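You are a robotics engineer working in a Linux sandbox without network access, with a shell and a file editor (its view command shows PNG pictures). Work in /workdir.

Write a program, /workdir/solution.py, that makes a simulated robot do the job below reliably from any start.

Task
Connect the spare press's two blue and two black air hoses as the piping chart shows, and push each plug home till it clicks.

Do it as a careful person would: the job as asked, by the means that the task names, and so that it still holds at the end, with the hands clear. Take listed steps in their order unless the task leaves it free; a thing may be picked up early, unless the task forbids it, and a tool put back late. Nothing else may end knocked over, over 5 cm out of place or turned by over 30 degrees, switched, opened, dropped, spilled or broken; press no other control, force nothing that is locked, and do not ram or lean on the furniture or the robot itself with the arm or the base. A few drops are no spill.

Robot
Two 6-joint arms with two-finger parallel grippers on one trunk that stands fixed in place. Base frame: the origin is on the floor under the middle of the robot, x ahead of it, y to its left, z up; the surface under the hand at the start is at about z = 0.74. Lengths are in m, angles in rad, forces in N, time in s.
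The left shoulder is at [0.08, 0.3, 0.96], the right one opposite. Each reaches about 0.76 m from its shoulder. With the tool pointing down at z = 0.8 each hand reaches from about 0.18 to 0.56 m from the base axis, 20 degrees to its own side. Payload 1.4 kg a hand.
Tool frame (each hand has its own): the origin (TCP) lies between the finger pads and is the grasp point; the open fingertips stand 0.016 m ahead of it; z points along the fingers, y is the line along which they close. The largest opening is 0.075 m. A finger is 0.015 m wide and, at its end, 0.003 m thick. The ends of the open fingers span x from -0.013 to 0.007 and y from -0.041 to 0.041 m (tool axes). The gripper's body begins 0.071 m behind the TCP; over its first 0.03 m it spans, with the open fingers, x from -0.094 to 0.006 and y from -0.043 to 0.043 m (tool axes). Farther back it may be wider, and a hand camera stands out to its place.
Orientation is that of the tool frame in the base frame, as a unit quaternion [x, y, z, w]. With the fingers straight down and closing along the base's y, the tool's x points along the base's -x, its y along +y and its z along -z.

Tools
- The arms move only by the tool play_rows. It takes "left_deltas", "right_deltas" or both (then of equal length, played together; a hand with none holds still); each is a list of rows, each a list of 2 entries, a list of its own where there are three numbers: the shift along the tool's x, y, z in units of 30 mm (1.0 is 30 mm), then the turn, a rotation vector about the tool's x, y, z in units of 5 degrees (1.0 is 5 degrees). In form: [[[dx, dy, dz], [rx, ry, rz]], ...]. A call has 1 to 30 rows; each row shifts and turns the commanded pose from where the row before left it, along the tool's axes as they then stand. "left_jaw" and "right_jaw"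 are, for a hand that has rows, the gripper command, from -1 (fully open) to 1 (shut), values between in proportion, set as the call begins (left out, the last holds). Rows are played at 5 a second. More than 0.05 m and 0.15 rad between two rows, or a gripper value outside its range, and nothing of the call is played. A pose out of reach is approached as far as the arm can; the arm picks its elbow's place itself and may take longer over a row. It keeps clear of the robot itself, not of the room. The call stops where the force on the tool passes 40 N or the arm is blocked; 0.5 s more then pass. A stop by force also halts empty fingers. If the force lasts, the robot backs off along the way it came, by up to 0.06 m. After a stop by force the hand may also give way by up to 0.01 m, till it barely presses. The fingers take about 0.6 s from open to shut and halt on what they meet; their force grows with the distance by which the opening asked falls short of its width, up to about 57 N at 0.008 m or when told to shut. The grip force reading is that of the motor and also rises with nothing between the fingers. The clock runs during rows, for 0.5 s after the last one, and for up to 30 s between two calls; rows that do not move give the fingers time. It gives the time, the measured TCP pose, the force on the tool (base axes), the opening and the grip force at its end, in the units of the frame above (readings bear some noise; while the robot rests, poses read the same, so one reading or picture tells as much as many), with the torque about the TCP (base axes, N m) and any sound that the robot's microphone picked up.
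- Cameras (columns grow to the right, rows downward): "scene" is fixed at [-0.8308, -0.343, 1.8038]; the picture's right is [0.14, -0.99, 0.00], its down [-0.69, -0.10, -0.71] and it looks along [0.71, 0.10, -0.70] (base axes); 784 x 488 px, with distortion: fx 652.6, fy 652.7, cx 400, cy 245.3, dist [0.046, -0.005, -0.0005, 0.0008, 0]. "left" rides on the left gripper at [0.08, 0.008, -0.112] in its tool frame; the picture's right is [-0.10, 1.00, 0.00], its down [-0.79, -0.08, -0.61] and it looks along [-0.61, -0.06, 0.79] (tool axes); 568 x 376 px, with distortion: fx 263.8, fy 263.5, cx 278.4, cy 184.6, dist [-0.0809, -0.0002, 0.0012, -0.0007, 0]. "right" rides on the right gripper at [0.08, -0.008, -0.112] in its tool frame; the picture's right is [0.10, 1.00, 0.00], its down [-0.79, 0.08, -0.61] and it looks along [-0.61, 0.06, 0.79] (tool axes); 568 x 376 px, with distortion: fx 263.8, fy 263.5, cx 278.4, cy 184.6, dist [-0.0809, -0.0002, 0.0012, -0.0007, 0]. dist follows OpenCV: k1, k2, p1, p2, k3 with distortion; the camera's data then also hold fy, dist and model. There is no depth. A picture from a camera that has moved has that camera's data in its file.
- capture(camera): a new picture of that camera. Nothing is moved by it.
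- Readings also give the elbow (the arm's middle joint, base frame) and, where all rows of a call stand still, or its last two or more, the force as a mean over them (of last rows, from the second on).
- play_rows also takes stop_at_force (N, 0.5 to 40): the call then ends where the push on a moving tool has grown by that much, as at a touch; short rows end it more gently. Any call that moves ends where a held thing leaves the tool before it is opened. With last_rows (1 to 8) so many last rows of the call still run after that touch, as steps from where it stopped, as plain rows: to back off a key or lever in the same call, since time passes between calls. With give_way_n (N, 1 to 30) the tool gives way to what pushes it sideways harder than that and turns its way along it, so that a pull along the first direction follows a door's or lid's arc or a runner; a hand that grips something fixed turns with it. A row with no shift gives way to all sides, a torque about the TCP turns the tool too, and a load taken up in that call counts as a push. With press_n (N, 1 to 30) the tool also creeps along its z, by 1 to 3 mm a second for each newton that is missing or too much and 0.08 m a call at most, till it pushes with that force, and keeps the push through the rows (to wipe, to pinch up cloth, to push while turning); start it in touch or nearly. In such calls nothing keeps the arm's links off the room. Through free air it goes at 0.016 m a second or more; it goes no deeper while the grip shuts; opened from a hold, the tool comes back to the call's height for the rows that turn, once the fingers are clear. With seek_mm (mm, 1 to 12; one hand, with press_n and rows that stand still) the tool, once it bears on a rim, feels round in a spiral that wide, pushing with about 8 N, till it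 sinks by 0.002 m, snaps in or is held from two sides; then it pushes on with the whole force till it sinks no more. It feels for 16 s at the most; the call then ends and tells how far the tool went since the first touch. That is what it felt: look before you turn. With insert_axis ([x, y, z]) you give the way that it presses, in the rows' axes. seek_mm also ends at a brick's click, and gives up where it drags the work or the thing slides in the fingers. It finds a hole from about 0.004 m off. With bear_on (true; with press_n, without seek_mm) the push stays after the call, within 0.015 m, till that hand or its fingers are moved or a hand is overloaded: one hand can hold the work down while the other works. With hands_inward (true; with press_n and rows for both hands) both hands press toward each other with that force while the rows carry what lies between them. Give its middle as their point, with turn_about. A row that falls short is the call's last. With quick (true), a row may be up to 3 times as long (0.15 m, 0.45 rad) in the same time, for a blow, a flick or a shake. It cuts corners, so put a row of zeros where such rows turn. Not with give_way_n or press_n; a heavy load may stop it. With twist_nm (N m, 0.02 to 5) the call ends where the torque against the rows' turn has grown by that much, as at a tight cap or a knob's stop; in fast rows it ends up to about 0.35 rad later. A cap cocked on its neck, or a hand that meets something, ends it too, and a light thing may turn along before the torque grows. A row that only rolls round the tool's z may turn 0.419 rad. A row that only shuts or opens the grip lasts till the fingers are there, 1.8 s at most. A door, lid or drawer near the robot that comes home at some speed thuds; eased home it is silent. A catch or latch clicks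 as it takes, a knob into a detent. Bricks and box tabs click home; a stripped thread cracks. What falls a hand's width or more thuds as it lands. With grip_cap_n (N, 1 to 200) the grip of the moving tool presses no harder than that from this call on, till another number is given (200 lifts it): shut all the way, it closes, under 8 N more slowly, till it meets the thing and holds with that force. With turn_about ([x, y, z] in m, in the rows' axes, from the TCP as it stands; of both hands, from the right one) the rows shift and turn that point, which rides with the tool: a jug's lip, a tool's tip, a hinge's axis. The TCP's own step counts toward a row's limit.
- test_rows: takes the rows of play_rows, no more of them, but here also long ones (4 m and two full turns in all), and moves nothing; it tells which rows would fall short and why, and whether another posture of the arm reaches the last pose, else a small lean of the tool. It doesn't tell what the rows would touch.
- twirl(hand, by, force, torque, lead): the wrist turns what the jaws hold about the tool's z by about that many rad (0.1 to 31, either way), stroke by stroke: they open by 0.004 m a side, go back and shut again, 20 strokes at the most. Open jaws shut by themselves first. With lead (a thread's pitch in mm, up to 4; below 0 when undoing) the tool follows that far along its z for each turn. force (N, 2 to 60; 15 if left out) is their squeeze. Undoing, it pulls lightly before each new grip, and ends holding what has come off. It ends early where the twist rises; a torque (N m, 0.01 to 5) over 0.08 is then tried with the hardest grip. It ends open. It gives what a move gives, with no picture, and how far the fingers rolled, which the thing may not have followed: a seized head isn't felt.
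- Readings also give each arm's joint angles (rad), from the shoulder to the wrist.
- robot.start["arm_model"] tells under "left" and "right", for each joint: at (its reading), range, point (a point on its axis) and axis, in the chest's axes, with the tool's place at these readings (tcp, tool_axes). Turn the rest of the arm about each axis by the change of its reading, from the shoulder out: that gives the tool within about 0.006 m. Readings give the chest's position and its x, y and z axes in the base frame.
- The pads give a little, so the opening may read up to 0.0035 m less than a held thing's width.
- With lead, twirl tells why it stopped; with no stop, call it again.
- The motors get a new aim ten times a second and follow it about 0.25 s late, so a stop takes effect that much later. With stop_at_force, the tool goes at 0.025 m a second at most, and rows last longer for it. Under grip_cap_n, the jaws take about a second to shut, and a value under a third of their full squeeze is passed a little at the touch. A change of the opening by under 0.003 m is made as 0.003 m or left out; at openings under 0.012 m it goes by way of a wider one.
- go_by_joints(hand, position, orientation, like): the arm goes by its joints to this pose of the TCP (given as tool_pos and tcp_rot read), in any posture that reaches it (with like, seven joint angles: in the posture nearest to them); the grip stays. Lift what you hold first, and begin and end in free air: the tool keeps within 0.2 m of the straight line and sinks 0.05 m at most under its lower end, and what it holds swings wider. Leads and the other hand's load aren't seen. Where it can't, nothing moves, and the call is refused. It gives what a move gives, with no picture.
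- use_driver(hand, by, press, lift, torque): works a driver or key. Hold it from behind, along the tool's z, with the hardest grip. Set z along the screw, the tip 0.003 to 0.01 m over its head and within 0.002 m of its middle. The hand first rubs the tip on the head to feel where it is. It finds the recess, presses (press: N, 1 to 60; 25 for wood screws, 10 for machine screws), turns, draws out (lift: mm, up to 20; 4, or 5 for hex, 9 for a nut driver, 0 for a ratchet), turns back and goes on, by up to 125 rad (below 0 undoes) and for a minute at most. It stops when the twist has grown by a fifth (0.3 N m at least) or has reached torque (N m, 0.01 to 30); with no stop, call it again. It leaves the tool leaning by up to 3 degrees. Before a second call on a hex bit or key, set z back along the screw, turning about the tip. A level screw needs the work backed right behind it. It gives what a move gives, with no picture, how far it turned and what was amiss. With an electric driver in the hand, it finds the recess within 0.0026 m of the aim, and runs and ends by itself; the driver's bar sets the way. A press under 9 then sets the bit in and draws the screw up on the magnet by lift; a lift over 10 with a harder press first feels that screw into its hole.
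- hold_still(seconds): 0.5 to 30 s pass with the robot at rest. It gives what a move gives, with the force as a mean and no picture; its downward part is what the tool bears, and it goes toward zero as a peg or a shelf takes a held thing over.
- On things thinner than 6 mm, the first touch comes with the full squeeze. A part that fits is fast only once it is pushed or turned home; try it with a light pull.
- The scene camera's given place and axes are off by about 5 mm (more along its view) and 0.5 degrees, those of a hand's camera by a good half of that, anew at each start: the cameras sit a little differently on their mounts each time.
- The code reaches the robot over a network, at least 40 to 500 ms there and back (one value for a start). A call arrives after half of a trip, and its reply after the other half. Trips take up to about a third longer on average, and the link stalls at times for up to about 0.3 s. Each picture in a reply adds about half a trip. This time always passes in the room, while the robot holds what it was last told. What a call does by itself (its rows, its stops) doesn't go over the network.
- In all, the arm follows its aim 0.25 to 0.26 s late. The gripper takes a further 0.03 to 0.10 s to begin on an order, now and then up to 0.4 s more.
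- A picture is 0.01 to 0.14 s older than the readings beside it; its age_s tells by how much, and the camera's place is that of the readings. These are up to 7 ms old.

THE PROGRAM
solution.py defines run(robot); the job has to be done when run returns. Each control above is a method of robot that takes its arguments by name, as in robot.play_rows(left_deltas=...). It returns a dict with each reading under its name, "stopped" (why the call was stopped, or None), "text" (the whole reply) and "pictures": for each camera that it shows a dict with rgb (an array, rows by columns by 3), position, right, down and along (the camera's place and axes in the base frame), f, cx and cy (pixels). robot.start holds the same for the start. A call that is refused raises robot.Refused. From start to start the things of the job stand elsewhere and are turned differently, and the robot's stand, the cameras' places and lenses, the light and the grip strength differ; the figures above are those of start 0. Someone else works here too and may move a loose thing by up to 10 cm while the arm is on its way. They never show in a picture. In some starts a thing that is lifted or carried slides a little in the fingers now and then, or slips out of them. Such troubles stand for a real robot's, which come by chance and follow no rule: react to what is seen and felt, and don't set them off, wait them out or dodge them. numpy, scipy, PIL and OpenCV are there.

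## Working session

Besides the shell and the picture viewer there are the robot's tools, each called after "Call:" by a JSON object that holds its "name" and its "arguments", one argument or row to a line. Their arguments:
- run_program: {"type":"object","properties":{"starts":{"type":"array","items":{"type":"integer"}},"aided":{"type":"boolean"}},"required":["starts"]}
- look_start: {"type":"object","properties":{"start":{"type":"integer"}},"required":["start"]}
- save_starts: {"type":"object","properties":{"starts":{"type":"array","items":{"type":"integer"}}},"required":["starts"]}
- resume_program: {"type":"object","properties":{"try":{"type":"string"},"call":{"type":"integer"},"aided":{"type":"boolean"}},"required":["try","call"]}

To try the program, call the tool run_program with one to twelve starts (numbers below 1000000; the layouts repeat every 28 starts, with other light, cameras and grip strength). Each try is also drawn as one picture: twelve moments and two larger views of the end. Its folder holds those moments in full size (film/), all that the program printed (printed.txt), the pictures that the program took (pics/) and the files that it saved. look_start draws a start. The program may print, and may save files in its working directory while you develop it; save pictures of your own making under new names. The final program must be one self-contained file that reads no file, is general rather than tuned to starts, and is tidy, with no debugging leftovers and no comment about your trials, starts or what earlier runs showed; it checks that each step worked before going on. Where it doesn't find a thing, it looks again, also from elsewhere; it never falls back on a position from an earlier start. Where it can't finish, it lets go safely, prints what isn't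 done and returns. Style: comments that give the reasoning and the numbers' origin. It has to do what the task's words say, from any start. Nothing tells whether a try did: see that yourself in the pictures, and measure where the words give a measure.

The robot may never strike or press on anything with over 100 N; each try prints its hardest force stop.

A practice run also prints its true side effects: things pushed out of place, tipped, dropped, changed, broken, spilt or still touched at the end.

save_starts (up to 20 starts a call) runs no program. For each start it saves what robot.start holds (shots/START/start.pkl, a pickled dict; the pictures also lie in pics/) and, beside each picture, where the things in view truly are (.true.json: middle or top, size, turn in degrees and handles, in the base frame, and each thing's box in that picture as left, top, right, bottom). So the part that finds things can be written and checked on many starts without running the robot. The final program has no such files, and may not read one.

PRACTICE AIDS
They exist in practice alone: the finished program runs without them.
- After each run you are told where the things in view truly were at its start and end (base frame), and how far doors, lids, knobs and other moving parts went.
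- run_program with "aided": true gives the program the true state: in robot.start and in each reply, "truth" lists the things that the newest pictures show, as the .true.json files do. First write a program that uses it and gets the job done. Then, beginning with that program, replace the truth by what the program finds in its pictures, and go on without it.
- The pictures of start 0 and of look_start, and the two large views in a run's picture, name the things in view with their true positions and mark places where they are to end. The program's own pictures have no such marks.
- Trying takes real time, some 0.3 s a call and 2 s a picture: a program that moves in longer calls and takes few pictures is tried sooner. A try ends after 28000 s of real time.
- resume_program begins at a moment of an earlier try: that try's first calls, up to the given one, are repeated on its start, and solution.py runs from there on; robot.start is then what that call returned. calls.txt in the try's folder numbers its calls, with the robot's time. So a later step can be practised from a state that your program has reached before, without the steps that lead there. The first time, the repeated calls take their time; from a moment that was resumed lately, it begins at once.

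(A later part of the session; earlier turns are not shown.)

```bash
cd /workdir && cat src/40_arm.py src/50_bench.py
```

```text
# ---------------------------------------------------------------- moving an arm
# Measured by pushing: each joint is a spring between its aim and its angle (N m / rad), and
# friction leaves it short of the aim by about DEAD_BAND (rad).

STIFFNESS = np.array([80, 80, 80, 10, 10, 10.0])
DEAD_BAND = np.array([5, 14, 12, 12, 12, 12]) * 1e-3
WIDEST, SHUT = 0.075, 0.0
STILL = [[0.0, 0.0, 0.0], [0.0, 0.0, 0.0]]


def droop(q):
    """What shoulder and elbow bend, unread, under the hand: 0.05 rad per metre of lever, fitted to pictures."""
    fore = np.hypot(*FOREARM) * np.sin(q[..., 1] + q[..., 2] - np.arctan2(FOREARM[1], FOREARM[0]))
    return 0.05 * (fore[..., None] * [0, 1, 1, 0, 0, 0] + UPPER_ARM * np.sin(q[..., 1:2]) * [0, 1, 0, 0, 0, 0])


class Setback(Exception):
    """A step did not work out; the job goes on from a fresh look."""


class Arm:
    """One arm. Frames given to it are true ones: it allows for what its joint readings are off by."""

    def __init__(self, robot, hand):
        self.robot, self.hand = robot, hand
        self.error = np.zeros(9)  # what each joint is off by, and the tool's place in the first posture
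        self.lag = np.array([-DEAD_BAND, DEAD_BAND])  # aim less angle, after turning either way
        self.aim = None  # the commanded frame, while it is known
        self.snaps, self.shot = 0, None
        self.held = None  # the frame of what the fingers hold, in tool axes
        self.read(robot.start)
        self.first = self.q
        self.given_mount = inverse(tool_frame(hand, self.q)) @ camera_frame(robot.start['pictures'][hand])
        self.mount = self.given_mount

    def read(self, reply):
        q, s = reply[f'{self.hand}_joint angles'], SIDE[self.hand]
        q = np.array([-s * q[0], q[1], q[3], q[4], s * (q[5] - np.pi / 2), s * q[6]])
        # The tool's place is given more finely than the angles.
        rest = reply[f'{self.hand}_tool_pos'] - tool_frame(self.hand, q)[:3, 3]
        self.q = q + np.linalg.pinv(jacobian(self.hand, q), rcond=0.05) @ rest
        self.opening = reply[f'{self.hand}_width']
        self.force = np.array(reply[f'{self.hand}_force'])
        self.snaps += sum(word in line for line in reply['text'].split('\n') if line.startswith('heard')
                          for word in ('snap', 'click'))

    def shift(self, error):
        """However the joints are off, the readings are true to millimetres where the hand starts."""
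        bent = self.first + droop(self.first) + error[:6]
        return (tool_frame(self.hand, self.first) - tool_frame(self.hand, bent))[:3, 3] + error[6:]

    def pose_with(self, error):
        return shifted(tool_frame(self.hand, self.q + droop(self.q) + error[:6]), self.shift(error))

    @property
    def pose(self):
        return self.pose_with(self.error)

    def angles(self, poses):
        """What the joints read at these true frames; NaN where out of reach."""
        q = joints_for(self.hand, shifted(np.asarray(poses), -self.shift(self.error)))
        return q - droop(q) - self.error[:6]

    def look(self):
        picture = self.robot.capture(camera=self.hand)['pictures'][self.hand]
        shot = Shot(picture, self.pose @ self.mount, self.opening)
        shot.mask_hand(self.mount)
        shot.maps, self.shot = materials(shot), shot
        return shot

    def take_hold(self):
        """Makes the commanded frame known again, by commanding the present one."""
        self.aim = tool_frame(self.hand, self.q)
        try:
            self.read(self.robot.go_by_joints(hand=self.hand, position=self.aim[:3, 3].tolist(),
                                              orientation=Rotation.from_matrix(self.aim[:3, :3]).as_quat().tolist()))
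        except self.robot.Refused:
            pass  # it is then off by the joints' lag, which settle() takes up

    def play(self, aims, step, opening=None, pause=0):
        """Commands the joint angles in turn, step metres a row. Returns why it was stopped, or None."""
        if self.aim is None:
            self.take_hold()
        rows, frames = [], [self.aim]
        for goal in (tool_frame(self.hand, q) for q in aims):
            whole = untwist(inverse(frames[-1]) @ goal)
            count = int(max(np.linalg.norm(whole[3:]) / step, np.linalg.norm(whole[:3]) / min(5 * step, 0.14))) + 1
            frames += list(frames[-1] @ twist(whole * np.arange(1, count + 1)[:, None] / count))
        for before, after in zip(frames, frames[1:]):
            row = untwist(inverse(before) @ after)
            rows.append([(row[3:] / 0.03).tolist(), (row[:3] / (5 * DEG)).tolist()])
        rows += [STILL] * pause
        jaw = {} if opening is None else {f'{self.hand}_jaw': float(1 - 2 * opening / WIDEST)}
        self.aim = frames[-1]
        for i in range(0, len(rows), 30):
            reply = self.robot.play_rows(**{f'{self.hand}_deltas': rows[i:i + 30]}, **jaw)
            self.read(reply)
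            if reply['stopped']:
                self.aim = tool_frame(self.hand, self.q)
                return reply['stopped']
            if 'short by' in reply['text']:
                self.aim = None
                return 'the arm fell short'
        return None

    def grip(self, opening):
        self.play([], 0, opening, pause=5)

    def joints(self, poses):
        q = self.angles(poses)
        if np.isnan(q).any():
            raise Setback('a pose is out of reach')
        return np.clip(q, JOINT_LOW - [0, 0, 0.1, 0, 0, 0] + 0.035, JOINT_HIGH - 0.035)

    def lead(self, turn):
        """What to add to the aims, so that joints turning so get there. Idle ones are held mid-band."""
        return self.lag.mean(0) + np.clip(turn / 0.0015, -1, 1) * (self.lag[1] - self.lag[0]) / 2

    def follow(self, poses, step=0.02, opening=None, free=True):
        """Moves through the frames. With free, nothing is touched, and the lag is learnt from the result."""
        goals = self.joints(poses)
        turns = np.diff(np.vstack([self.q, goals]), axis=0)
        aims = goals + self.lead(turns)
        stopped = self.play(aims, step, opening)
        if stopped:
            raise Setback(stopped)
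        for j in np.flatnonzero((np.abs(turns[-1]) > 0.0015) & free):
            way = int(turns[-1, j] > 0)
            seen = np.clip(aims[-1, j] - self.q[j], -3 * DEAD_BAND[j], 3 * DEAD_BAND[j])
            self.lag[way, j] += 0.7 * (seen - self.lag[way, j])
            band = np.clip(self.lag[1, j] - self.lag[0, j], DEAD_BAND[j], 3 * DEAD_BAND[j])
            self.lag[1 - way, j] = self.lag[way, j] + (-band if way else band)

    def settle(self, goal, within=MM, point=(0, 0, 0), tries=4):
        """Closes in on the frame till the given point of the tool is there."""
        for _ in range(tries):
            miss = untwist(inverse(self.pose) @ goal)[:3]
            if np.linalg.norm(apply(self.pose, point) - apply(goal, point)) < within and np.abs(miss).max() < 0.02:
                return
            self.follow([goal], 0.012)

    def push(self, line, point, force):
        """Pushes with that force (a vector, N) at a point of the tool, keeping the attitude of the frame line.

        The aim is the frame on the line that the tool has got to, plus what the springs give under
        the force. Pressing by the robot's own control would fold the soft wrist instead.
        """
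        way = unit(force * [1, 1, 0])
        goal = shifted(line, way * (way @ (apply(self.pose, point) - apply(line, point)) + 2 * MM))
        twisting = jacobian(self.hand, self.q, point).T @ force
        return self.play([self.joints(goal) + twisting / STIFFNESS], 0.012)

    def relax(self):
        """Takes the push off, without moving."""
        self.play([self.q + self.lag.mean(0)], 0.025)


# ---------------------------------------------------------------- what stands where

PLATFORM = np.array([(-0.08, -0.43, 0.8), (0.16, 0.43, 0.855)])  # the robot's own, seen in the pictures
ROBOT_BOXES = np.array([PLATFORM, [(-0.06, -0.06, 0), (0.06, 0.06, 2.0)],  # with its mast and shoulders
                        *([(0.01, y - 0.05, 0), (0.11, y + 0.05, 1.1)] for y in (-0.3, 0.3))])
# The chart stands somewhere within these, in the press's frame. It leans back at 54 degrees.
CHART_BOXES = np.array([[(-0.27, 0.07 + 0.72 * rise, 0), (0.27, 0.45, rise)] for rise in np.arange(0.015, 0.28, 0.025)])
CELL, CORNER, CELLS = 2.5 * MM, np.array([-0.6, -1.1]), (640, 880)
GRID = np.dstack([*np.moveaxis(CORNER + CELL * np.moveaxis(np.indices(CELLS), 0, -1), -1, 0), np.full(CELLS, LYING_Z)])
TRAVEL_Z = 0.85  # the fingertips then pass over seated plugs and all of the press but its knob


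def cells_of(X):
    i = np.clip((X[..., :2] - CORNER) / CELL + 0.5, 0, np.array(CELLS) - 1).astype(int)
    return i[..., 0], i[..., 1]


def hand_points(hand, poses, opening):
    """Points on the underside of the hand and its camera at these frames."""
    z = np.r_[16:-45:-6, -53, -62] * MM
    thick, far = (np.interp(-z, -FINGER[:, 0], FINGER[:, i]) for i in (1, 2))
    far = np.minimum(far, -0.0185 + 0.95 * z)  # the slanting edge as it collides is straight
    points = [np.c_[FINGER_BACK + (far - FINGER_BACK) * k, s * (opening / 2 + thick * (1 - 0.7 * k)), z]
              for s in (-1, 1) for k in (0, 0.5, 1)]
    points.append([(x, y, -0.071) for x in np.linspace(-0.094, 0.006, 5) for y in (-0.05, -0.025, 0, 0.025, 0.05)])
    ball = unit([(x, y, z) for x in (-1, 0, 1) for y in (-1, 0, 1) for z in (0, 1) if x or y or z])
    points += [(0.084, 0, -0.117) + 0.022 * ball, [(0.03, 0, -0.11), (0.05, 0, -0.11)]]
    R, p = poses[..., :3, :3], poses[..., :3, 3]
    # A wrist motor sticks out on the side away from the shoulder.
    wrist = p - R @ WRIST_TO_TCP
    motor = wrist + 0.11 * level(heading_of(wrist - arm_base(hand))) - 0.04 * UP
    return np.concatenate([np.vstack(points) @ np.swapaxes(R, -1, -2) + p[..., None, :], motor[..., None, :]], -2)


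class Bench:
    """Keeps the press's place and both arms' joint offsets up to date from the pictures (a Kalman filter),
    and knows how high things stand everywhere."""

    PRESS, ARM = slice(18, 21), {'left': slice(0, 9), 'right': slice(9, 18)}

    def __init__(self, robot):
        self.arms = {hand: Arm(robot, hand) for hand in SIDE}
        self.place = None  # x, y and yaw of the press
        unsure = np.r_[np.array([0.6, 0.9, 0.8, 3, 2, 3]) * DEG, np.array([3, 4, 2]) * MM]
        self.spread = np.diag(np.r_[unsure, unsure, 0.05, 0.05, 0.2] ** 2)
        self.plugged = set()
        self.chart = None  # the press's frame when it was found: the chart stands behind that
        self.loose, self.failed = [], []  # the plugs on the table, and the grips that have failed
        self.ground = {name: np.zeros(CELLS, np.float32) for name in ('seen', 'table', *COLOURS)}  # as last seen

    @property
    def press(self):
        return frame(spin(2, self.place[2]), (*self.place[:2], TABLE))

    def expect(self, arm):
        """The camera's frame relative to the press, and how that changes with the unknowns."""
        def view(change):
            x, y, yaw = self.place + change[self.PRESS]
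            camera = arm.pose_with(arm.error + change[self.ARM[arm.hand]]) @ arm.mount
            return inverse(frame(spin(2, yaw), (x, y, TABLE))) @ camera
        expected = view(np.zeros(21))
        return expected, np.array([untwist(inverse(expected) @ view(1e-5 * e)) for e in np.eye(21)]).T / 1e-5

    def learn(self, miss, H, noise):
        gain = self.spread @ H.T @ np.linalg.inv(H @ self.spread @ H.T + noise)
        change = gain @ miss
        self.spread -= gain @ H @ self.spread
        self.place = self.place + change[self.PRESS]
        for arm in self.arms.values():
            arm.error = arm.error + change[self.ARM[arm.hand]]

    def doubt_press(self, distance):
        self.spread[self.PRESS, self.PRESS] += np.diag([distance, distance, distance / 0.15]) ** 2

    def doubt_arm(self, arm):
        """The offsets change a little with the posture."""
        own = self.ARM[arm.hand]
        self.spread[own, own] += np.diag(np.array([0.02, 0.06, 0.06, 0.15, 0.15, 0.1, 0, 0, 0]) * DEG) ** 2

    def observe(self, arm, shot, search=False):
        """Finds the press in the picture and learns from it. Returns the camera's frame relative to it, or None."""
        unmodelled, fit = spread_of(0.3 * DEG, 1.2 * MM), None
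        if self.place is not None:
            expected, H = self.expect(arm)
            spread = H @ self.spread @ H.T + unmodelled
            fit = fit_press(shot, [expected], expected, 4 * spread, self.plugged)
            if fit is None and shot.shows(shot.project(PRESS_EDGES.point, expected)).mean() > 0.2:
                near = np.random.default_rng(0).multivariate_normal(np.zeros(6), 2 * spread + spread_of(DEG, 4 * MM), 1500)
                fit = fit_press(shot, climb(shot, expected @ twist(near), 30), expected, 25 * spread, self.plugged)
        if fit is None and search:
            starts = search_press(shot)
            fit = fit_press(shot, starts, starts[0], spread_of(5 * DEG, 0.03), self.plugged, 60) if len(starts) else None
            if fit is not None:
                press = shot.pose @ inverse(fit[0])
                if press[2, 2] < np.cos(12 * DEG) or abs(press[2, 3] - TABLE) > 0.05:
                    return None
                self.place = np.r_[press[:2, 3], heading_of(press[:3, 0])]
                self.doubt_press(0.03)
        if fit is None:
            return None
        seen, noise = fit[0], np.linalg.inv(fit[1] + np.linalg.inv(spread_of(5 * DEG, 0.03))) + unmodelled
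        expected, H = self.expect(arm)
        miss = untwist(inverse(expected) @ seen)
        if miss @ np.linalg.solve(H @ self.spread @ H.T + noise, miss) > 40:
            self.doubt_press(0.01)  # too far off for chance: it has been moved
        self.learn(miss, H, noise)
        shot.pose = arm.pose @ arm.mount
        return seen

    def touched_table(self, arm):
        """Learns from fingertips that rest on the table."""
        def height(change):
            pose = arm.pose_with(arm.error + change[self.ARM[arm.hand]])
            return apply(pose, [(x, s * arm.opening / 2, FINGERTIP) for x in (-0.007, FINGER_BACK) for s in (-1, 1)])[:, 2].min()
        now = height(np.zeros(21))
        self.doubt_arm(arm)
        self.learn(np.array([TABLE - now]), np.array([[(height(1e-5 * e) - now) / 1e-5 for e in np.eye(21)]]), np.eye(1) * (0.5 * MM) ** 2)

    def look(self, arm, search=False):
        shot = arm.look()
        shot.view = self.observe(arm, shot, search)
        if self.place is not None and arm.held is None:
            self.note_table(shot)
        return shot

    def in_sight(self, shot, X, pose=None):
        """Which points the picture shows, near enough and not behind the press or the platform."""
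        pose = shot.pose if pose is None else pose
        eye, back = pose[:3, 3], inverse(self.press)
        seen = shot.shows(shot.project(X, pose)) & (np.linalg.norm(X - eye, axis=1) < min(0.52, 2.4 * (eye[2] - TABLE)))
        seen[seen] = ~hidden_by(PLATFORM[None], X[seen], eye, 4 * MM)
        seen[seen] = ~hidden_by(PRESS_BOXES[1:], apply(back, X[seen]), apply(back, eye), MM)
        return seen

    def note_table(self, shot):
        """Enters what lies on the table in this picture, in place of what was known there."""
        low, high = (cells_of(shot.pose[:3, 3] + d) for d in (-0.42, 0.42))
        window = np.s_[low[0]:high[0], low[1]:high[1]]
        places = GRID[window]
        seen = self.in_sight(shot, places.reshape(-1, 3)).reshape(places.shape[:2])
        uv, ground = shot.project(places[seen]), {}
        for name in ('table', 'metal', *COLOURS):
            ground[name] = np.zeros(seen.shape, np.float32)
            ground[name][seen] = sample(shot.maps[name], uv)
        for name, known in self.ground.items():
            known[window][seen] = ground[name][seen] if name in ground else 1
        old = [plug for plug in self.loose if not self.in_sight(shot, apply(plug.pose, patch((-32, 0, 30), (-14, 14)))).all()]
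        # The platform's dark edge may look like a plug's collar.
        new = [plug for plug in spot_plugs(shot, places, ground) if not self.is_seated(shot, plug)
               and not hidden_by(PLATFORM[None], apply(plug.pose, patch((-16, 8), (-8, 8))), shot.pose[:3, 3], 8 * MM).any()]
        for plug in new:
            same = [other for other in old if other.colour == plug.colour and np.linalg.norm(other.place - plug.place) < 0.03]
            if same:
                old.remove(min(same, key=lambda other: np.linalg.norm(other.place - plug.place)))
        self.loose = old + new

    def trace(self, plug):
        """Follows the plug's hose over the map, as the best of many smooth paths along its colour.

        Returns the path, and the side of the plug to which the hose bends: 1 for its left, -1 for its right.
        """
        likely = blur(np.maximum(self.ground[plug.colour], 0.25 * (1 - self.ground['table'])), 0.8).clip(0, 0.5)
        paths, start = apply(plug.pose, [[(-TIP, 0, 0)]]), heading_of(-plug.pose[:3, 0])
        headings, scores, turns = np.array([start]), np.zeros(1), np.arange(-28, 29, 7) * DEG
        for along in np.arange(0, HOSE_LENGTH, 0.008) / HOSE_LENGTH:
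            parent, turn = np.repeat(np.arange(len(paths)), len(turns)), np.tile(turns, len(paths))
            headings = headings[parent] + turn
            ends = paths[parent, -1] + 0.008 * level(headings)
            stiffness = 0.3 if 0.35 < along < 0.65 else 3  # it bends mostly in the middle
            scores = scores[parent] + sample(likely, ((ends[:, :2] - CORNER) / CELL)[:, ::-1]) - stiffness * turn ** 2
            order = np.argsort(-scores)
            _, first = np.unique(np.c_[(*cells_of(ends), np.rint(headings / 0.25))][order], axis=0, return_index=True)
            keep = order[np.sort(first)[:600]]
            paths, headings, scores = np.concatenate([paths[parent[keep]], ends[keep, None]], 1), headings[keep], scores[keep]
        best = np.argmax(scores + 2 * np.any([np.linalg.norm(paths[:, -1] - other.place, axis=1) < 0.03 for other in self.loose
                                              if other.colour == plug.colour and other is not plug], axis=0))
        return paths[best], 1 if headings[best] < start else -1

    def forget_hose(self, plug):
        """Takes this plug's hose off the map, as it is about to be moved."""
        path, _ = self.trace(plug)
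        gone = [other for other in self.loose if other is plug
                or other.colour == plug.colour and np.linalg.norm(other.place - path[-1]) < 0.03]
        self.loose = [other for other in self.loose if other not in gone]
        hose = np.zeros(CELLS, np.uint8)
        for X in (path, *(apply(other.pose, patch((-20, 20), (0,))) for other in gone)):
            cv2.polylines(hose, [np.c_[cells_of(X)][:, ::-1].astype(np.int32)], False, 1, 7)
        self.ground['table'][hose > 0], self.ground[plug.colour][hose > 0] = 1, 0

    def failures(self, grip):
        """A cost for trying again where a grip has failed, most of all in the same way."""
        return sum(1.5 + ((old.hand, old.flip) == (grip.hand, grip.flip)) + (old.pitch == grip.pitch) for old in self.failed
                   if np.linalg.norm(old.plug.place - grip.plug.place) < 0.015)

    def is_seated(self, shot, plug):
        """Whether what was taken for a plug on the table is one in a port, in the same line of sight."""
        eye = shot.pose[:3, 3]
        return any(np.linalg.norm(np.cross(apply(self.press, mouth(port) - [0, 0.01, 0]) - eye, unit(plug.place - eye))) < 0.012
                   for port in self.plugged)

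    def fixtures(self):
        """Everything that the hands must keep off: a frame, and boxes in it."""
        known = [(np.eye(4), ROBOT_BOXES)]
        if self.place is not None:
            known.append((self.press, PRESS_BOXES))
        if self.chart is not None:
            known.append((self.chart, CHART_BOXES))
        return known

    def gaps(self, X):
        """For each box of the fixtures: how far the points lie beside it, and how far above its top."""
        for T, boxes in self.fixtures():
            x, y, z = np.moveaxis(apply(inverse(T), X).astype(np.float32), -1, 0)
            for low, high in boxes.astype(np.float32):
                across, along = np.maximum(low[0] - x, x - high[0]), np.maximum(low[1] - y, y - high[1])
                yield np.hypot(across.clip(0), along.clip(0)) + np.maximum(across, along).clip(max=0), z - high[2]

    def too_low(self, hand, poses, opening, margin):
        """By how much the hand at these frames has to rise to keep the margin; below 0 where it is clear."""
        return np.max([np.where(beside < margin, margin - above, -1).max(-1)
                       for beside, above in self.gaps(hand_points(hand, poses, opening))], axis=0)

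    def room(self, X):
        """How far points are from the nearest fixture."""
        return np.min([np.maximum(beside, above) for beside, above in self.gaps(X)], axis=0)

    def clearance(self, hand, poses, opening):
        """How far the hand at these frames is from the nearest fixture; -1 where the arm can't reach."""
        kept = np.full(poses.shape[:-2], -1.0)
        reached = joint_room(self.arms[hand].angles(poses)) > 0.05
        kept[reached] = self.room(hand_points(hand, poses[reached], opening)).min(-1)
        return kept

    def route(self, arm, start, goal, opening, height, lane=None):
        """Frames round the shoulder from above the start to above the goal, at that height at least.

        With lane, they keep that far in front of the press's middle while they pass it.
        """
        ends = np.array([polar(arm.hand, start), polar(arm.hand, goal)])
        way = np.linspace(*ends, int(np.abs((ends[1] - ends[0]) / [0.06, 0.02, 1, 0.12, 0.12, 0.12]).max()) + 3)
        for _ in range(0 if lane is None else 40):
            u, v, _ = apply(inverse(self.press), from_polar(arm.hand, way)[:, :3, 3]).T
            behind = (v > -lane + 2 * np.maximum(np.abs(u) - 0.24, 0)) & (way[:, 1] > 0.17)
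            way[1:-1, 1] -= 0.008 * behind[1:-1]
        floor = way[:, 2] + self.too_low(arm.hand, from_polar(arm.hand, way), opening, 0.02)
        way[:, 2] = np.maximum(way[:, 2], ndimage.maximum_filter1d(np.maximum(floor, height), 7))
        for _ in range(25):  # up there the arm reaches less far, and the wrist bends down less
            q = arm.angles(from_polar(arm.hand, way))
            way[:, 1] -= 0.01 * ~(q[:, 2] > JOINT_LOW[2] - 0.05)
            way[:, 4] += 2 * DEG * (q[:, 3] > JOINT_HIGH[3] - 0.06)
        return from_polar(arm.hand, way)

    def travel(self, arm, goal, opening=None, height=TRAVEL_Z, lane=None, step=0.04):
        """Takes the hand up, round its shoulder and down to the frame."""
        poses = self.route(arm, arm.pose, goal, max(arm.opening, opening or 0), height, lane)
        if poses[0, 2, 3] > arm.pose[2, 3] + 0.005:
            # It rises straight at first, since the fingers may stand between things.
            clear = shifted(arm.pose, min(poses[0, 2, 3] - arm.pose[2, 3], 0.11) * UP)
            arm.follow([between(arm.pose, clear, 0.25), between(arm.pose, clear, 0.6), between(clear, poses[0], 0.5), poses[0]])
        arm.follow(poses[1:], step, opening)
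        if poses[-1, 2, 3] > goal[2, 3] + 0.005:
            arm.settle(poses[-1], 0.004, tries=1)
            arm.follow([between(poses[-1], goal, 0.5), goal], 0.015)
        self.doubt_arm(arm)

    def park(self, arm):
        """Puts an arm out of the other's way, if it isn't."""
        if arm.pose[1, 3] * SIDE[arm.hand] < 0.26 or arm.pose[2, 3] < 0.93:
            self.travel(arm, from_polar(arm.hand, np.array([SIDE[arm.hand] * 15 * DEG, 0.23, 0.99, 0, 0, 0])))

    def use(self, hand):
        self.park(self.arms['left' if hand == 'right' else 'right'])
        return self.arms[hand]
```

```bash
cd /workdir && cat src/60_plan.py src/65_hands.py
```

```text
# ---------------------------------------------------------------- planning holds

HOME = 0.01  # how deep the nose goes into a port
SEAT_PITCHES = np.array([12, 6, 18, 24, 0]) * DEG  # the best first
HOVER = 0.06  # from so high above its grip the camera sees a plug clear of the fingers
REGRIP = 3.0  # the cost of one more grip; a finger that has to land on another hose costs about 1.5


def grip_frame(place, heading, flip, pitch, roll=0.0):
    """The tool's frame round a lying plug, with the fingertips on the table. With flip, the hand faces its hose.

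    The more upright the fingers, the farther back they must hold for their slanting edges to clear the press.
    """
    behind = 3 * MM - 0.01 * pitch if flip else 0.013 - 0.022 * max(pitch, 0)
    p = place - behind * level(np.asarray(heading))
    p[..., 2] = TABLE + FINGERTIP * np.cos(pitch) + FINGER_BACK * np.abs(np.sin(pitch))
    return frame(attitude(heading + flip * np.pi, pitch, roll), p)


def usual_hold(flip, pitch):
    """A plug's frame in tool axes after such a grip."""
    place = np.array([0, 0, LYING_Z])
    return inverse(grip_frame(place, 0.0, flip, pitch)) @ frame(np.eye(3), place)


def port_frame(port, depth):
    """A plug's frame in the press's, with its tip that far inside the port."""
    return frame(spin(2, np.pi / 2), mouth(port) + np.multiply.outer(np.asarray(depth) - TIP, [0, 1, 0]))


def seat_room(bench, hand, port, pitch):
    """The hand's clearance while it seats a plug; below 0 if it can't."""
    held = usual_hold(0, pitch)
    poses = bench.press @ port_frame(port, [-0.005, 0]) @ inverse(held)
    q = bench.arms[hand].angles(poses[-1])
    if joint_room(q) < 0.06:
        return -1
    aim = q + jacobian(hand, q, held[:3, 3]).T @ bench.press[:3, 1] * 22 / STIFFNESS
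    return bench.clearance(hand, poses, 0.014).min() if joint_room(aim + [0, 0, 0.15, 0, 0, 0]) > 0.03 else -1


def seaters(bench, port):
    """The hands and pitches that can seat a plug in the port, each with a cost."""
    ways = {}
    for hand in SIDE:
        # Far from the shoulder and across its line, the wrist gives more under the push.
        offset = apply(inverse(bench.press), arm_base(hand)) - mouth(port)
        awkward = 3 * max(np.hypot(*offset[:2]) - 0.42, 0) + 0.4 * abs(offset[0] / np.hypot(*offset[:2]))
        for i, pitch in enumerate(SEAT_PITCHES):
            room = seat_room(bench, hand, port, pitch)
            if room > 0.001:
                ways[hand, pitch] = awkward + 0.1 * i + tightness(room)
    return ways


def tightness(room):
    """A cost for coming that near to a fixture. The platform's place is known to about 5 mm."""
    return np.where(room > 0.001, 1.5 * rescale(room, 0.016, 0) ** 2, np.inf)


class Grip:
    """A way to take a plug."""

    def __init__(self, plug, hand, flip, pitch, roll):
        self.plug, self.hand, self.flip, self.pitch, self.roll = plug, hand, flip, pitch, roll

    def frame(self, pose, aside=0.0):
        return grip_frame(apply(pose, (0, aside, 0)), heading_of(pose[:3, 0]), self.flip, self.pitch, self.roll)


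def grips_for(bench, plug):
    """Every way to take the plug that keeps the hand clear, with its cost."""
    opening, aside = plug.faces[0] - plug.faces[1], np.mean(plug.faces)
    for hand in SIDE:
        for flip in (0, 1):
            grips = [Grip(plug, hand, flip, pitch, roll) for pitch in (*SEAT_PITCHES, -10 * DEG)
                     for roll in (0.0, -10 * DEG, 10 * DEG)]
            poses = np.array([grip.frame(plug.pose, aside) for grip in grips])
            room = np.minimum(*(bench.clearance(hand, shifted(poses, z * UP), opening) for z in (0, HOVER)))
            slack = joint_room(bench.arms[hand].angles(poses))
            for grip, cost in zip(grips, tightness(room) + rescale(slack, 0.25, 0.05)):
                if np.isfinite(cost):
                    yield grip, (cost + 1.5 * plug.crowding + 3 * abs(grip.roll) + abs(grip.pitch - SEAT_PITCHES[0])
                                 + 3 * (1 - plug.score) + bench.failures(grip))


class Spots:
    """Places and headings at which a plug may be laid down, each with a cost.

    A hose is like two stiff legs, 0.2 m long, with a weak spring between them. Let down from above, it comes
    to lie as a V of about 70 degrees, with its other leg on the side to which it bends.
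    """

    def __init__(self, bench, bend, anchor=None):
        self.bench, self.bend, self.anchor = bench, bend, anchor
        u, v, turn = (a.ravel() for a in np.meshgrid(np.arange(-0.52, 0.53, 0.04), np.arange(-0.28, 0.17, 0.04),
                                                     np.arange(-180, 180, 15) * DEG))
        frames = bench.press @ frame(spin(2, turn + np.pi / 2), np.c_[u, v, np.full(len(u), LYING_Z - TABLE)])
        mate = frame(spin(2, bend * 70 * DEG), (-0.13, bend * 0.19, 0))
        around, leg = patch((-35, 0, 35), (-30, 0, 30)), patch((-70, -115, -160, -205), (-15, 15))
        parts = [(around, 8, 8), (leg, 2, 5)]  # points, and the costs of finding a hose and of finding no room there
        if bend and anchor is None:
            parts += [(apply(mate, 1.5 * around), 2, 10), (apply(mate, leg), 1.5, 5)]
        hoses = np.minimum(4 * blur(np.maximum(*(bench.ground[colour] for colour in COLOURS)), 8), 1)
        off = 1 - blur(cv2.morphologyEx(np.maximum(bench.ground['table'], 0.6 * (1 - bench.ground['seen'])), cv2.MORPH_CLOSE, np.ones((9, 9))), 4)
        cost = np.zeros(len(u))
        for points, crossing, lost in parts:
            X = points @ np.swapaxes(frames[:, :3, :3], 1, 2) + frames[:, None, :3, 3]
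            cost += (crossing * hoses[cells_of(X)] + lost * np.maximum(off[cells_of(X)], rescale(bench.room(X), 0.03, 0))).mean(1)
        if anchor is not None:  # its bend has to stay about in front of that port
            bend_at = apply(bench.press, mouth(anchor) - [0, LEG, 0])
            cost += 40 * (np.linalg.norm(frames[:, :3, 3] - LEG * frames[:, :3, 0] - bend_at, axis=1) - 0.06).clip(0)
        keep = np.argsort(cost)[:2500]
        self.frames, self.cost, self.u, self.v, self.turn = frames[keep], cost[keep], u[keep], v[keep], turn[keep]
        self.known = {}

    def reach(self, hand, flip, pitch, sway=0.0):
        """The cost of having the hand round a plug at each spot, if the plug is turned by up to sway."""
        if (hand, flip, pitch, sway) not in self.known:
            costs = []
            for turn in {-sway, sway}:
                poses = grip_frame(self.frames[:, :3, 3], heading_of(self.frames[:, :3, 0]) + turn, flip, pitch)
                slack = joint_room(self.bench.arms[hand].angles(poses))
                costs.append(tightness(self.bench.clearance(hand, poses, 0.03) - 0.015) + rescale(slack, 0.4, 0.05))
            self.known[hand, flip, pitch, sway] = np.max(costs, axis=0)
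        return self.known[hand, flip, pitch, sway]

    def staging(self, port):
        """The cost of each spot as the one from which a plug is taken to the port."""
        side = np.sign(PORT_U[port])
        hands = {hand for hand, _ in seaters(self.bench, port)} or set(SIDE)
        cost = self.cost + np.min([self.reach(hand, 0, SEAT_PITCHES[0], 25 * DEG) for hand in hands], axis=0)
        if self.anchor is not None:
            return cost
        cost = cost + 0.4 * np.abs(self.turn) + 3 * np.abs(self.v + 0.06) + 3 * np.abs(side * self.u - 0.34)
        return np.where(side * self.u > 0.23, cost, np.inf)

    def best(self, grip, port):
        """Where to lay a plug held so, on its way to the port: a frame, and the cost with all further grips."""
        final, here = self.staging(port), self.reach(grip.hand, grip.flip, grip.pitch)
        # Failing a staging spot, any spot will do from which another grip reaches one.
        onward = [self.cost + self.reach(hand, flip, SEAT_PITCHES[0], 25 * DEG) + REGRIP
                  + (self.reach(hand, flip, SEAT_PITCHES[0]) + final).min() for hand in SIDE for flip in (0, 1)]
        total = here + np.min([final, *onward], axis=0)
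        return self.frames[total.argmin()], total.min() + REGRIP


# ---------------------------------------------------------------- handling a plug

HIGH_Z, LOW_Z = 1.03, 0.84  # at the first a hose hangs clear of the table, at the second it trails on it
LYING = np.array([1e-4, 5 * DEG, 8 * DEG, 5 * MM, 5 * MM, 0.5 * MM])  # how far off a guess may be, for fit_plug
PINCHED = np.array([1e-4, 5 * DEG, 2 * DEG, 3 * MM, 1 * MM, 0.5 * MM])
SLID = np.array([1e-4, 8 * DEG, 1 * DEG, 5 * MM, 0.5 * MM, 5 * MM])


class Handling:
    """One hand's dealings with one plug."""

    def __init__(self, bench, grip):
        self.bench, self.grip, self.colour = bench, grip, grip.plug.colour
        self.arm = bench.use(grip.hand)
        self.bias = np.eye(4)  # what a fit in the hand is off by, where it has only the plug's size to go by

    def sight(self, near, within):
        """Looks for the plug again. Returns it with its frame fitted finely."""
        shot = self.bench.look(self.arm)
        close = [plug for plug in self.bench.loose if plug.colour == self.colour and plug.pose[:3, 0] @ near[:3, 0] > 0.7
                 and np.linalg.norm(plug.place - near[:3, 3]) < within and self.bench.in_sight(shot, plug.place[None])[0]]
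        if not close:
            raise Setback('the plug is not where it was')
        plug = min(close, key=lambda plug: np.linalg.norm(plug.place - near[:3, 3]))
        pose, found = fit_plug(shot, self.colour, shot.pose, plug.pose, LYING)
        if found > 0.4:
            plug.pose = pose
        return plug

    def touch_down(self, goal):
        """Lowers the hand in small steps till it no longer follows. Returns whether it has met something."""
        arm = self.arm
        for height in np.arange(4, -18, -3.5) * MM:
            before = arm.pose[2, 3]
            arm.follow([shifted(goal, height * UP)], 0.012, free=False)
            if before - arm.pose[2, 3] < 1.2 * MM and arm.pose[2, 3] > goal[2, 3] + height + 2.5 * MM:
                return True
        return False

    def take(self):
        bench, arm, grip = self.bench, self.arm, self.grip
        plug = grip.plug
        bench.travel(arm, shifted(grip.frame(plug.pose), HOVER * UP), 0.03)
        plug = grip.plug = self.sight(plug.pose, 0.035)
        opening, aside = plug.faces[0] - plug.faces[1], np.mean(plug.faces)
        goal = grip.frame(plug.pose, aside)
        if bench.clearance(arm.hand, goal[None], opening)[0] < MM:
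            raise Setback('there is no room for the hand')
        arm.follow([shifted(goal, 0.045 * UP), shifted(goal, 0.024 * UP)], 0.015, opening)
        pose = self.sight(plug.pose, 0.015).pose
        for attempt in range(4):
            if attempt:
                arm.follow([shifted(arm.pose, 0.016 * UP)], 0.012)
            goal = grip.frame(pose, aside)
            arm.settle(shifted(goal, 0.016 * UP), 1.2 * MM)
            arm.follow([shifted(goal, 0.008 * UP)], 0.012, free=False)
            if not self.touch_down(goal):
                raise Setback('the fingers find no table')
            if bench.room(arm.pose[:3, 3] - 0.01 * UP) > 0.012:
                bench.touched_table(arm)
            pose = self.sight(pose, 0.015).pose
            miss = untwist(inverse(arm.pose) @ grip.frame(pose, aside))
            if abs(miss[3]) < 3 * MM and abs(miss[4]) < 4 * MM and abs(miss[2]) < 10 * DEG:
                break
        bench.forget_hose(plug)
        guess = inverse(arm.pose) @ pose
        arm.grip(SHUT)
        # The pads centre the plug and turn it along themselves.
        along = unit(guess[:3, 0] * [1, 0, 1])
        across = np.array([0, np.sign(guess[1, 1]), 0])
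        arm.held = frame(np.c_[along, across, np.cross(along, across)], guess[:3, 3] * [1, 0, 1])
        if not 0.0095 < arm.opening < 0.016:
            raise Setback('the fingers hold no plug, or more than one')
        arm.follow([shifted(arm.pose, z * UP) for z in (0.015, 0.04)], 0.012)
        shot = arm.look()  # out of the hand's deep shadow
        arm.held, found = fit_plug(shot, self.colour, arm.mount, arm.held, PINCHED)
        if found < 0.35:
            raise Setback('the plug does not show in the fingers')
        self.bias = inverse(fit_plug(shot, self.colour, arm.mount, arm.held, SLID)[0]) @ arm.held
        self.mark = cone_shift(shot, self.colour, inverse(arm.held) @ arm.mount)

    def look(self):
        """A picture with the plug in hand. Allows for it if it has slid."""
        arm = self.arm
        if arm.opening < 0.0095:
            raise Setback('the plug has slipped out')
        shot = self.bench.look(arm)
        if abs(cone_shift(shot, self.colour, inverse(arm.held) @ arm.mount) - self.mark) > 0.7:
            held, found = fit_plug(shot, self.colour, arm.mount, arm.held, SLID, (10, 6, 4, 3, 2, 1.5))
            if found > 0.5:
                arm.held = held @ self.bias
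                self.mark = cone_shift(shot, self.colour, inverse(arm.held) @ arm.mount)
        return shot

    def release(self):
        arm = self.arm
        arm.relax()
        arm.grip(0.023)
        arm.held = None
        arm.follow([shifted(arm.pose, z * UP) for z in (0.01, 0.025, 0.05)], 0.015, free=False)

    def lay(self, spot, high=True):
        """Lays the hose down with the plug at that frame, drawing it in so that the rest trails behind."""
        bench, arm = self.bench, self.arm
        goal = self.grip.frame(spot)
        runs = shifted(goal, np.array([-back * spot[:3, 0] + z * UP for back, z in ((0.1, 0.17), (0.09, 0.09), (0.06, 0.04), (0.02, 0.02))]))
        for _ in range(5):  # a shorter run, where the hand has no room for all of it
            tight = bench.clearance(arm.hand, runs, 0.014) < 0.012
            runs[:, :2, 3] += 0.4 * tight.any() * (goal[:2, 3] - runs[:, :2, 3])
        bench.travel(arm, runs[0], None, HIGH_Z if high else LOW_Z, 0.03 if high else 0.11, 0.03)
        if arm.opening < 0.0095:
            raise Setback('the plug has slipped out')
        arm.follow([*runs[1:], shifted(goal, 0.01 * UP)], 0.015)
        self.touch_down(goal)
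        self.release()

    def depth(self, port):
        """The held plug's tip relative to the port's mouth, and the press's frame as this picture has it."""
        arm, shot = self.arm, self.look()
        press = self.bench.press if shot.view is None else arm.pose @ arm.mount @ inverse(shot.view)
        return apply(inverse(press) @ arm.pose @ arm.held, (TIP, 0, 0)) - mouth(port), press

    def line_up(self, port, offset):
        """Brings the tip before the port by sight. Returns the tool's frame for the first touch."""
        arm = self.arm
        for depth, within in ((-0.005, 1.5 * MM), (-0.004, 0.7 * MM), (-0.003, 0.7 * MM), (-0.003, 1 * MM)):
            tip, press = self.depth(port)
            line = shifted(press @ port_frame(port, 0) @ inverse(arm.held), press[:3, :3] @ offset)
            if np.hypot(*(tip - offset)[::2]) < within and tip[1] > -0.0065 and depth > -0.005:
                break
            arm.settle(shifted(line, depth * press[:3, 1]), 0.5 * MM, apply(arm.held, (TIP, 0, 0)), 3)
        return line, press[:3, 1]

    def feed(self, line, way):
        """Moves along the line till the plug meets something. A push through free air would swing the tip upward."""
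        arm, tip = self.arm, apply(self.arm.held, (TIP, 0, 0))
        for depth in np.arange(-1, 10, 2) * MM:
            goal = shifted(line, depth * way)
            arm.follow([goal], 0.012, free=False)
            if way @ (apply(goal, tip) - apply(arm.pose, tip)) > 2.8 * MM:
                return

    def seat(self, port):
        bench, arm = self.bench, self.arm
        goal = bench.press @ port_frame(port, -0.012) @ inverse(arm.held)
        while bench.clearance(arm.hand, goal[None], 0.014)[0] < 0.008 and apply(inverse(bench.press) @ goal @ arm.held, (TIP, 0, 0))[1] < MOUTH_V - 0.005:
            goal = shifted(goal, MM * bench.press[:3, 1])
        bench.travel(arm, shifted(goal, 0.05 * UP), None, LOW_Z, 0.11, 0.025)
        for height in (0.025, 0.0):
            above = self.depth(port)[1] @ inverse(bench.press) @ goal
            arm.follow([shifted(above, (height + 0.012) * UP), shifted(above, height * UP)], 0.012)
        snaps = arm.snaps
        for offset in np.array([(0, 0, 0), (0, 0, 0), (0, 0, -2), (0, 0, 2), (2, 0, 0), (-2, 0, 0)]) * MM:
            line, way = self.line_up(port, offset)
            point = apply(arm.held, (TIP, 0, 0))
            self.feed(line, way)
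            tips = []
            for forces in ((4,), (8, 13)):
                for force in forces:
                    arm.push(line, point, force * way)
                tips.append(self.depth(port)[0])
            if arm.snaps > snaps or tips[1][1] - tips[0][1] > 1.3 * MM:
                for force in (15.5, *np.arange(17, 26.5, 0.9)):
                    if arm.snaps > snaps:
                        break
                    arm.push(line, point, force * way)
                if arm.snaps > snaps:
                    bench.plugged.add(port)
                    self.depth(port)
                    self.release()
                    return
            else:
                # It stands on the port's rim, which tells how far from the camera the tip really is.
                ray = unit(point - arm.mount[:3, 3])
                arm.held = shifted(arm.held, ray * np.clip(-tips[0][1] / (way @ arm.pose[:3, :3] @ ray), -6 * MM, 6 * MM))
            arm.relax()
            arm.follow([shifted(arm.pose, -0.006 * way)], 0.012, free=False)
        raise Setback(f'the plug does not go into port {port}')

    def give_up(self, anchor):
        """After a setback: lays down a plug that is still held, where it can be taken again, and lifts the hand."""
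        bench, arm, grip = self.bench, self.arm, self.grip
        arm.relax()
        if arm.held is not None and 0.0095 < arm.opening < 0.016 and arm.pose[2, 3] > TABLE + 0.03:
            spots = Spots(bench, 0, anchor)
            cost = spots.cost + spots.reach(grip.hand, grip.flip, grip.pitch, 15 * DEG)
            cost = cost + 6 * np.linalg.norm(spots.frames[:, :3, 3] - grip.plug.place, axis=1)
            cost = cost + np.abs(wrap(heading_of(spots.frames[:, :3, 0]) - heading_of(grip.plug.pose[:3, 0])))
            self.lay(spots.frames[cost.argmin()], False)
        elif arm.held is not None or arm.pose[2, 3] < TRAVEL_Z:
            self.release()
```

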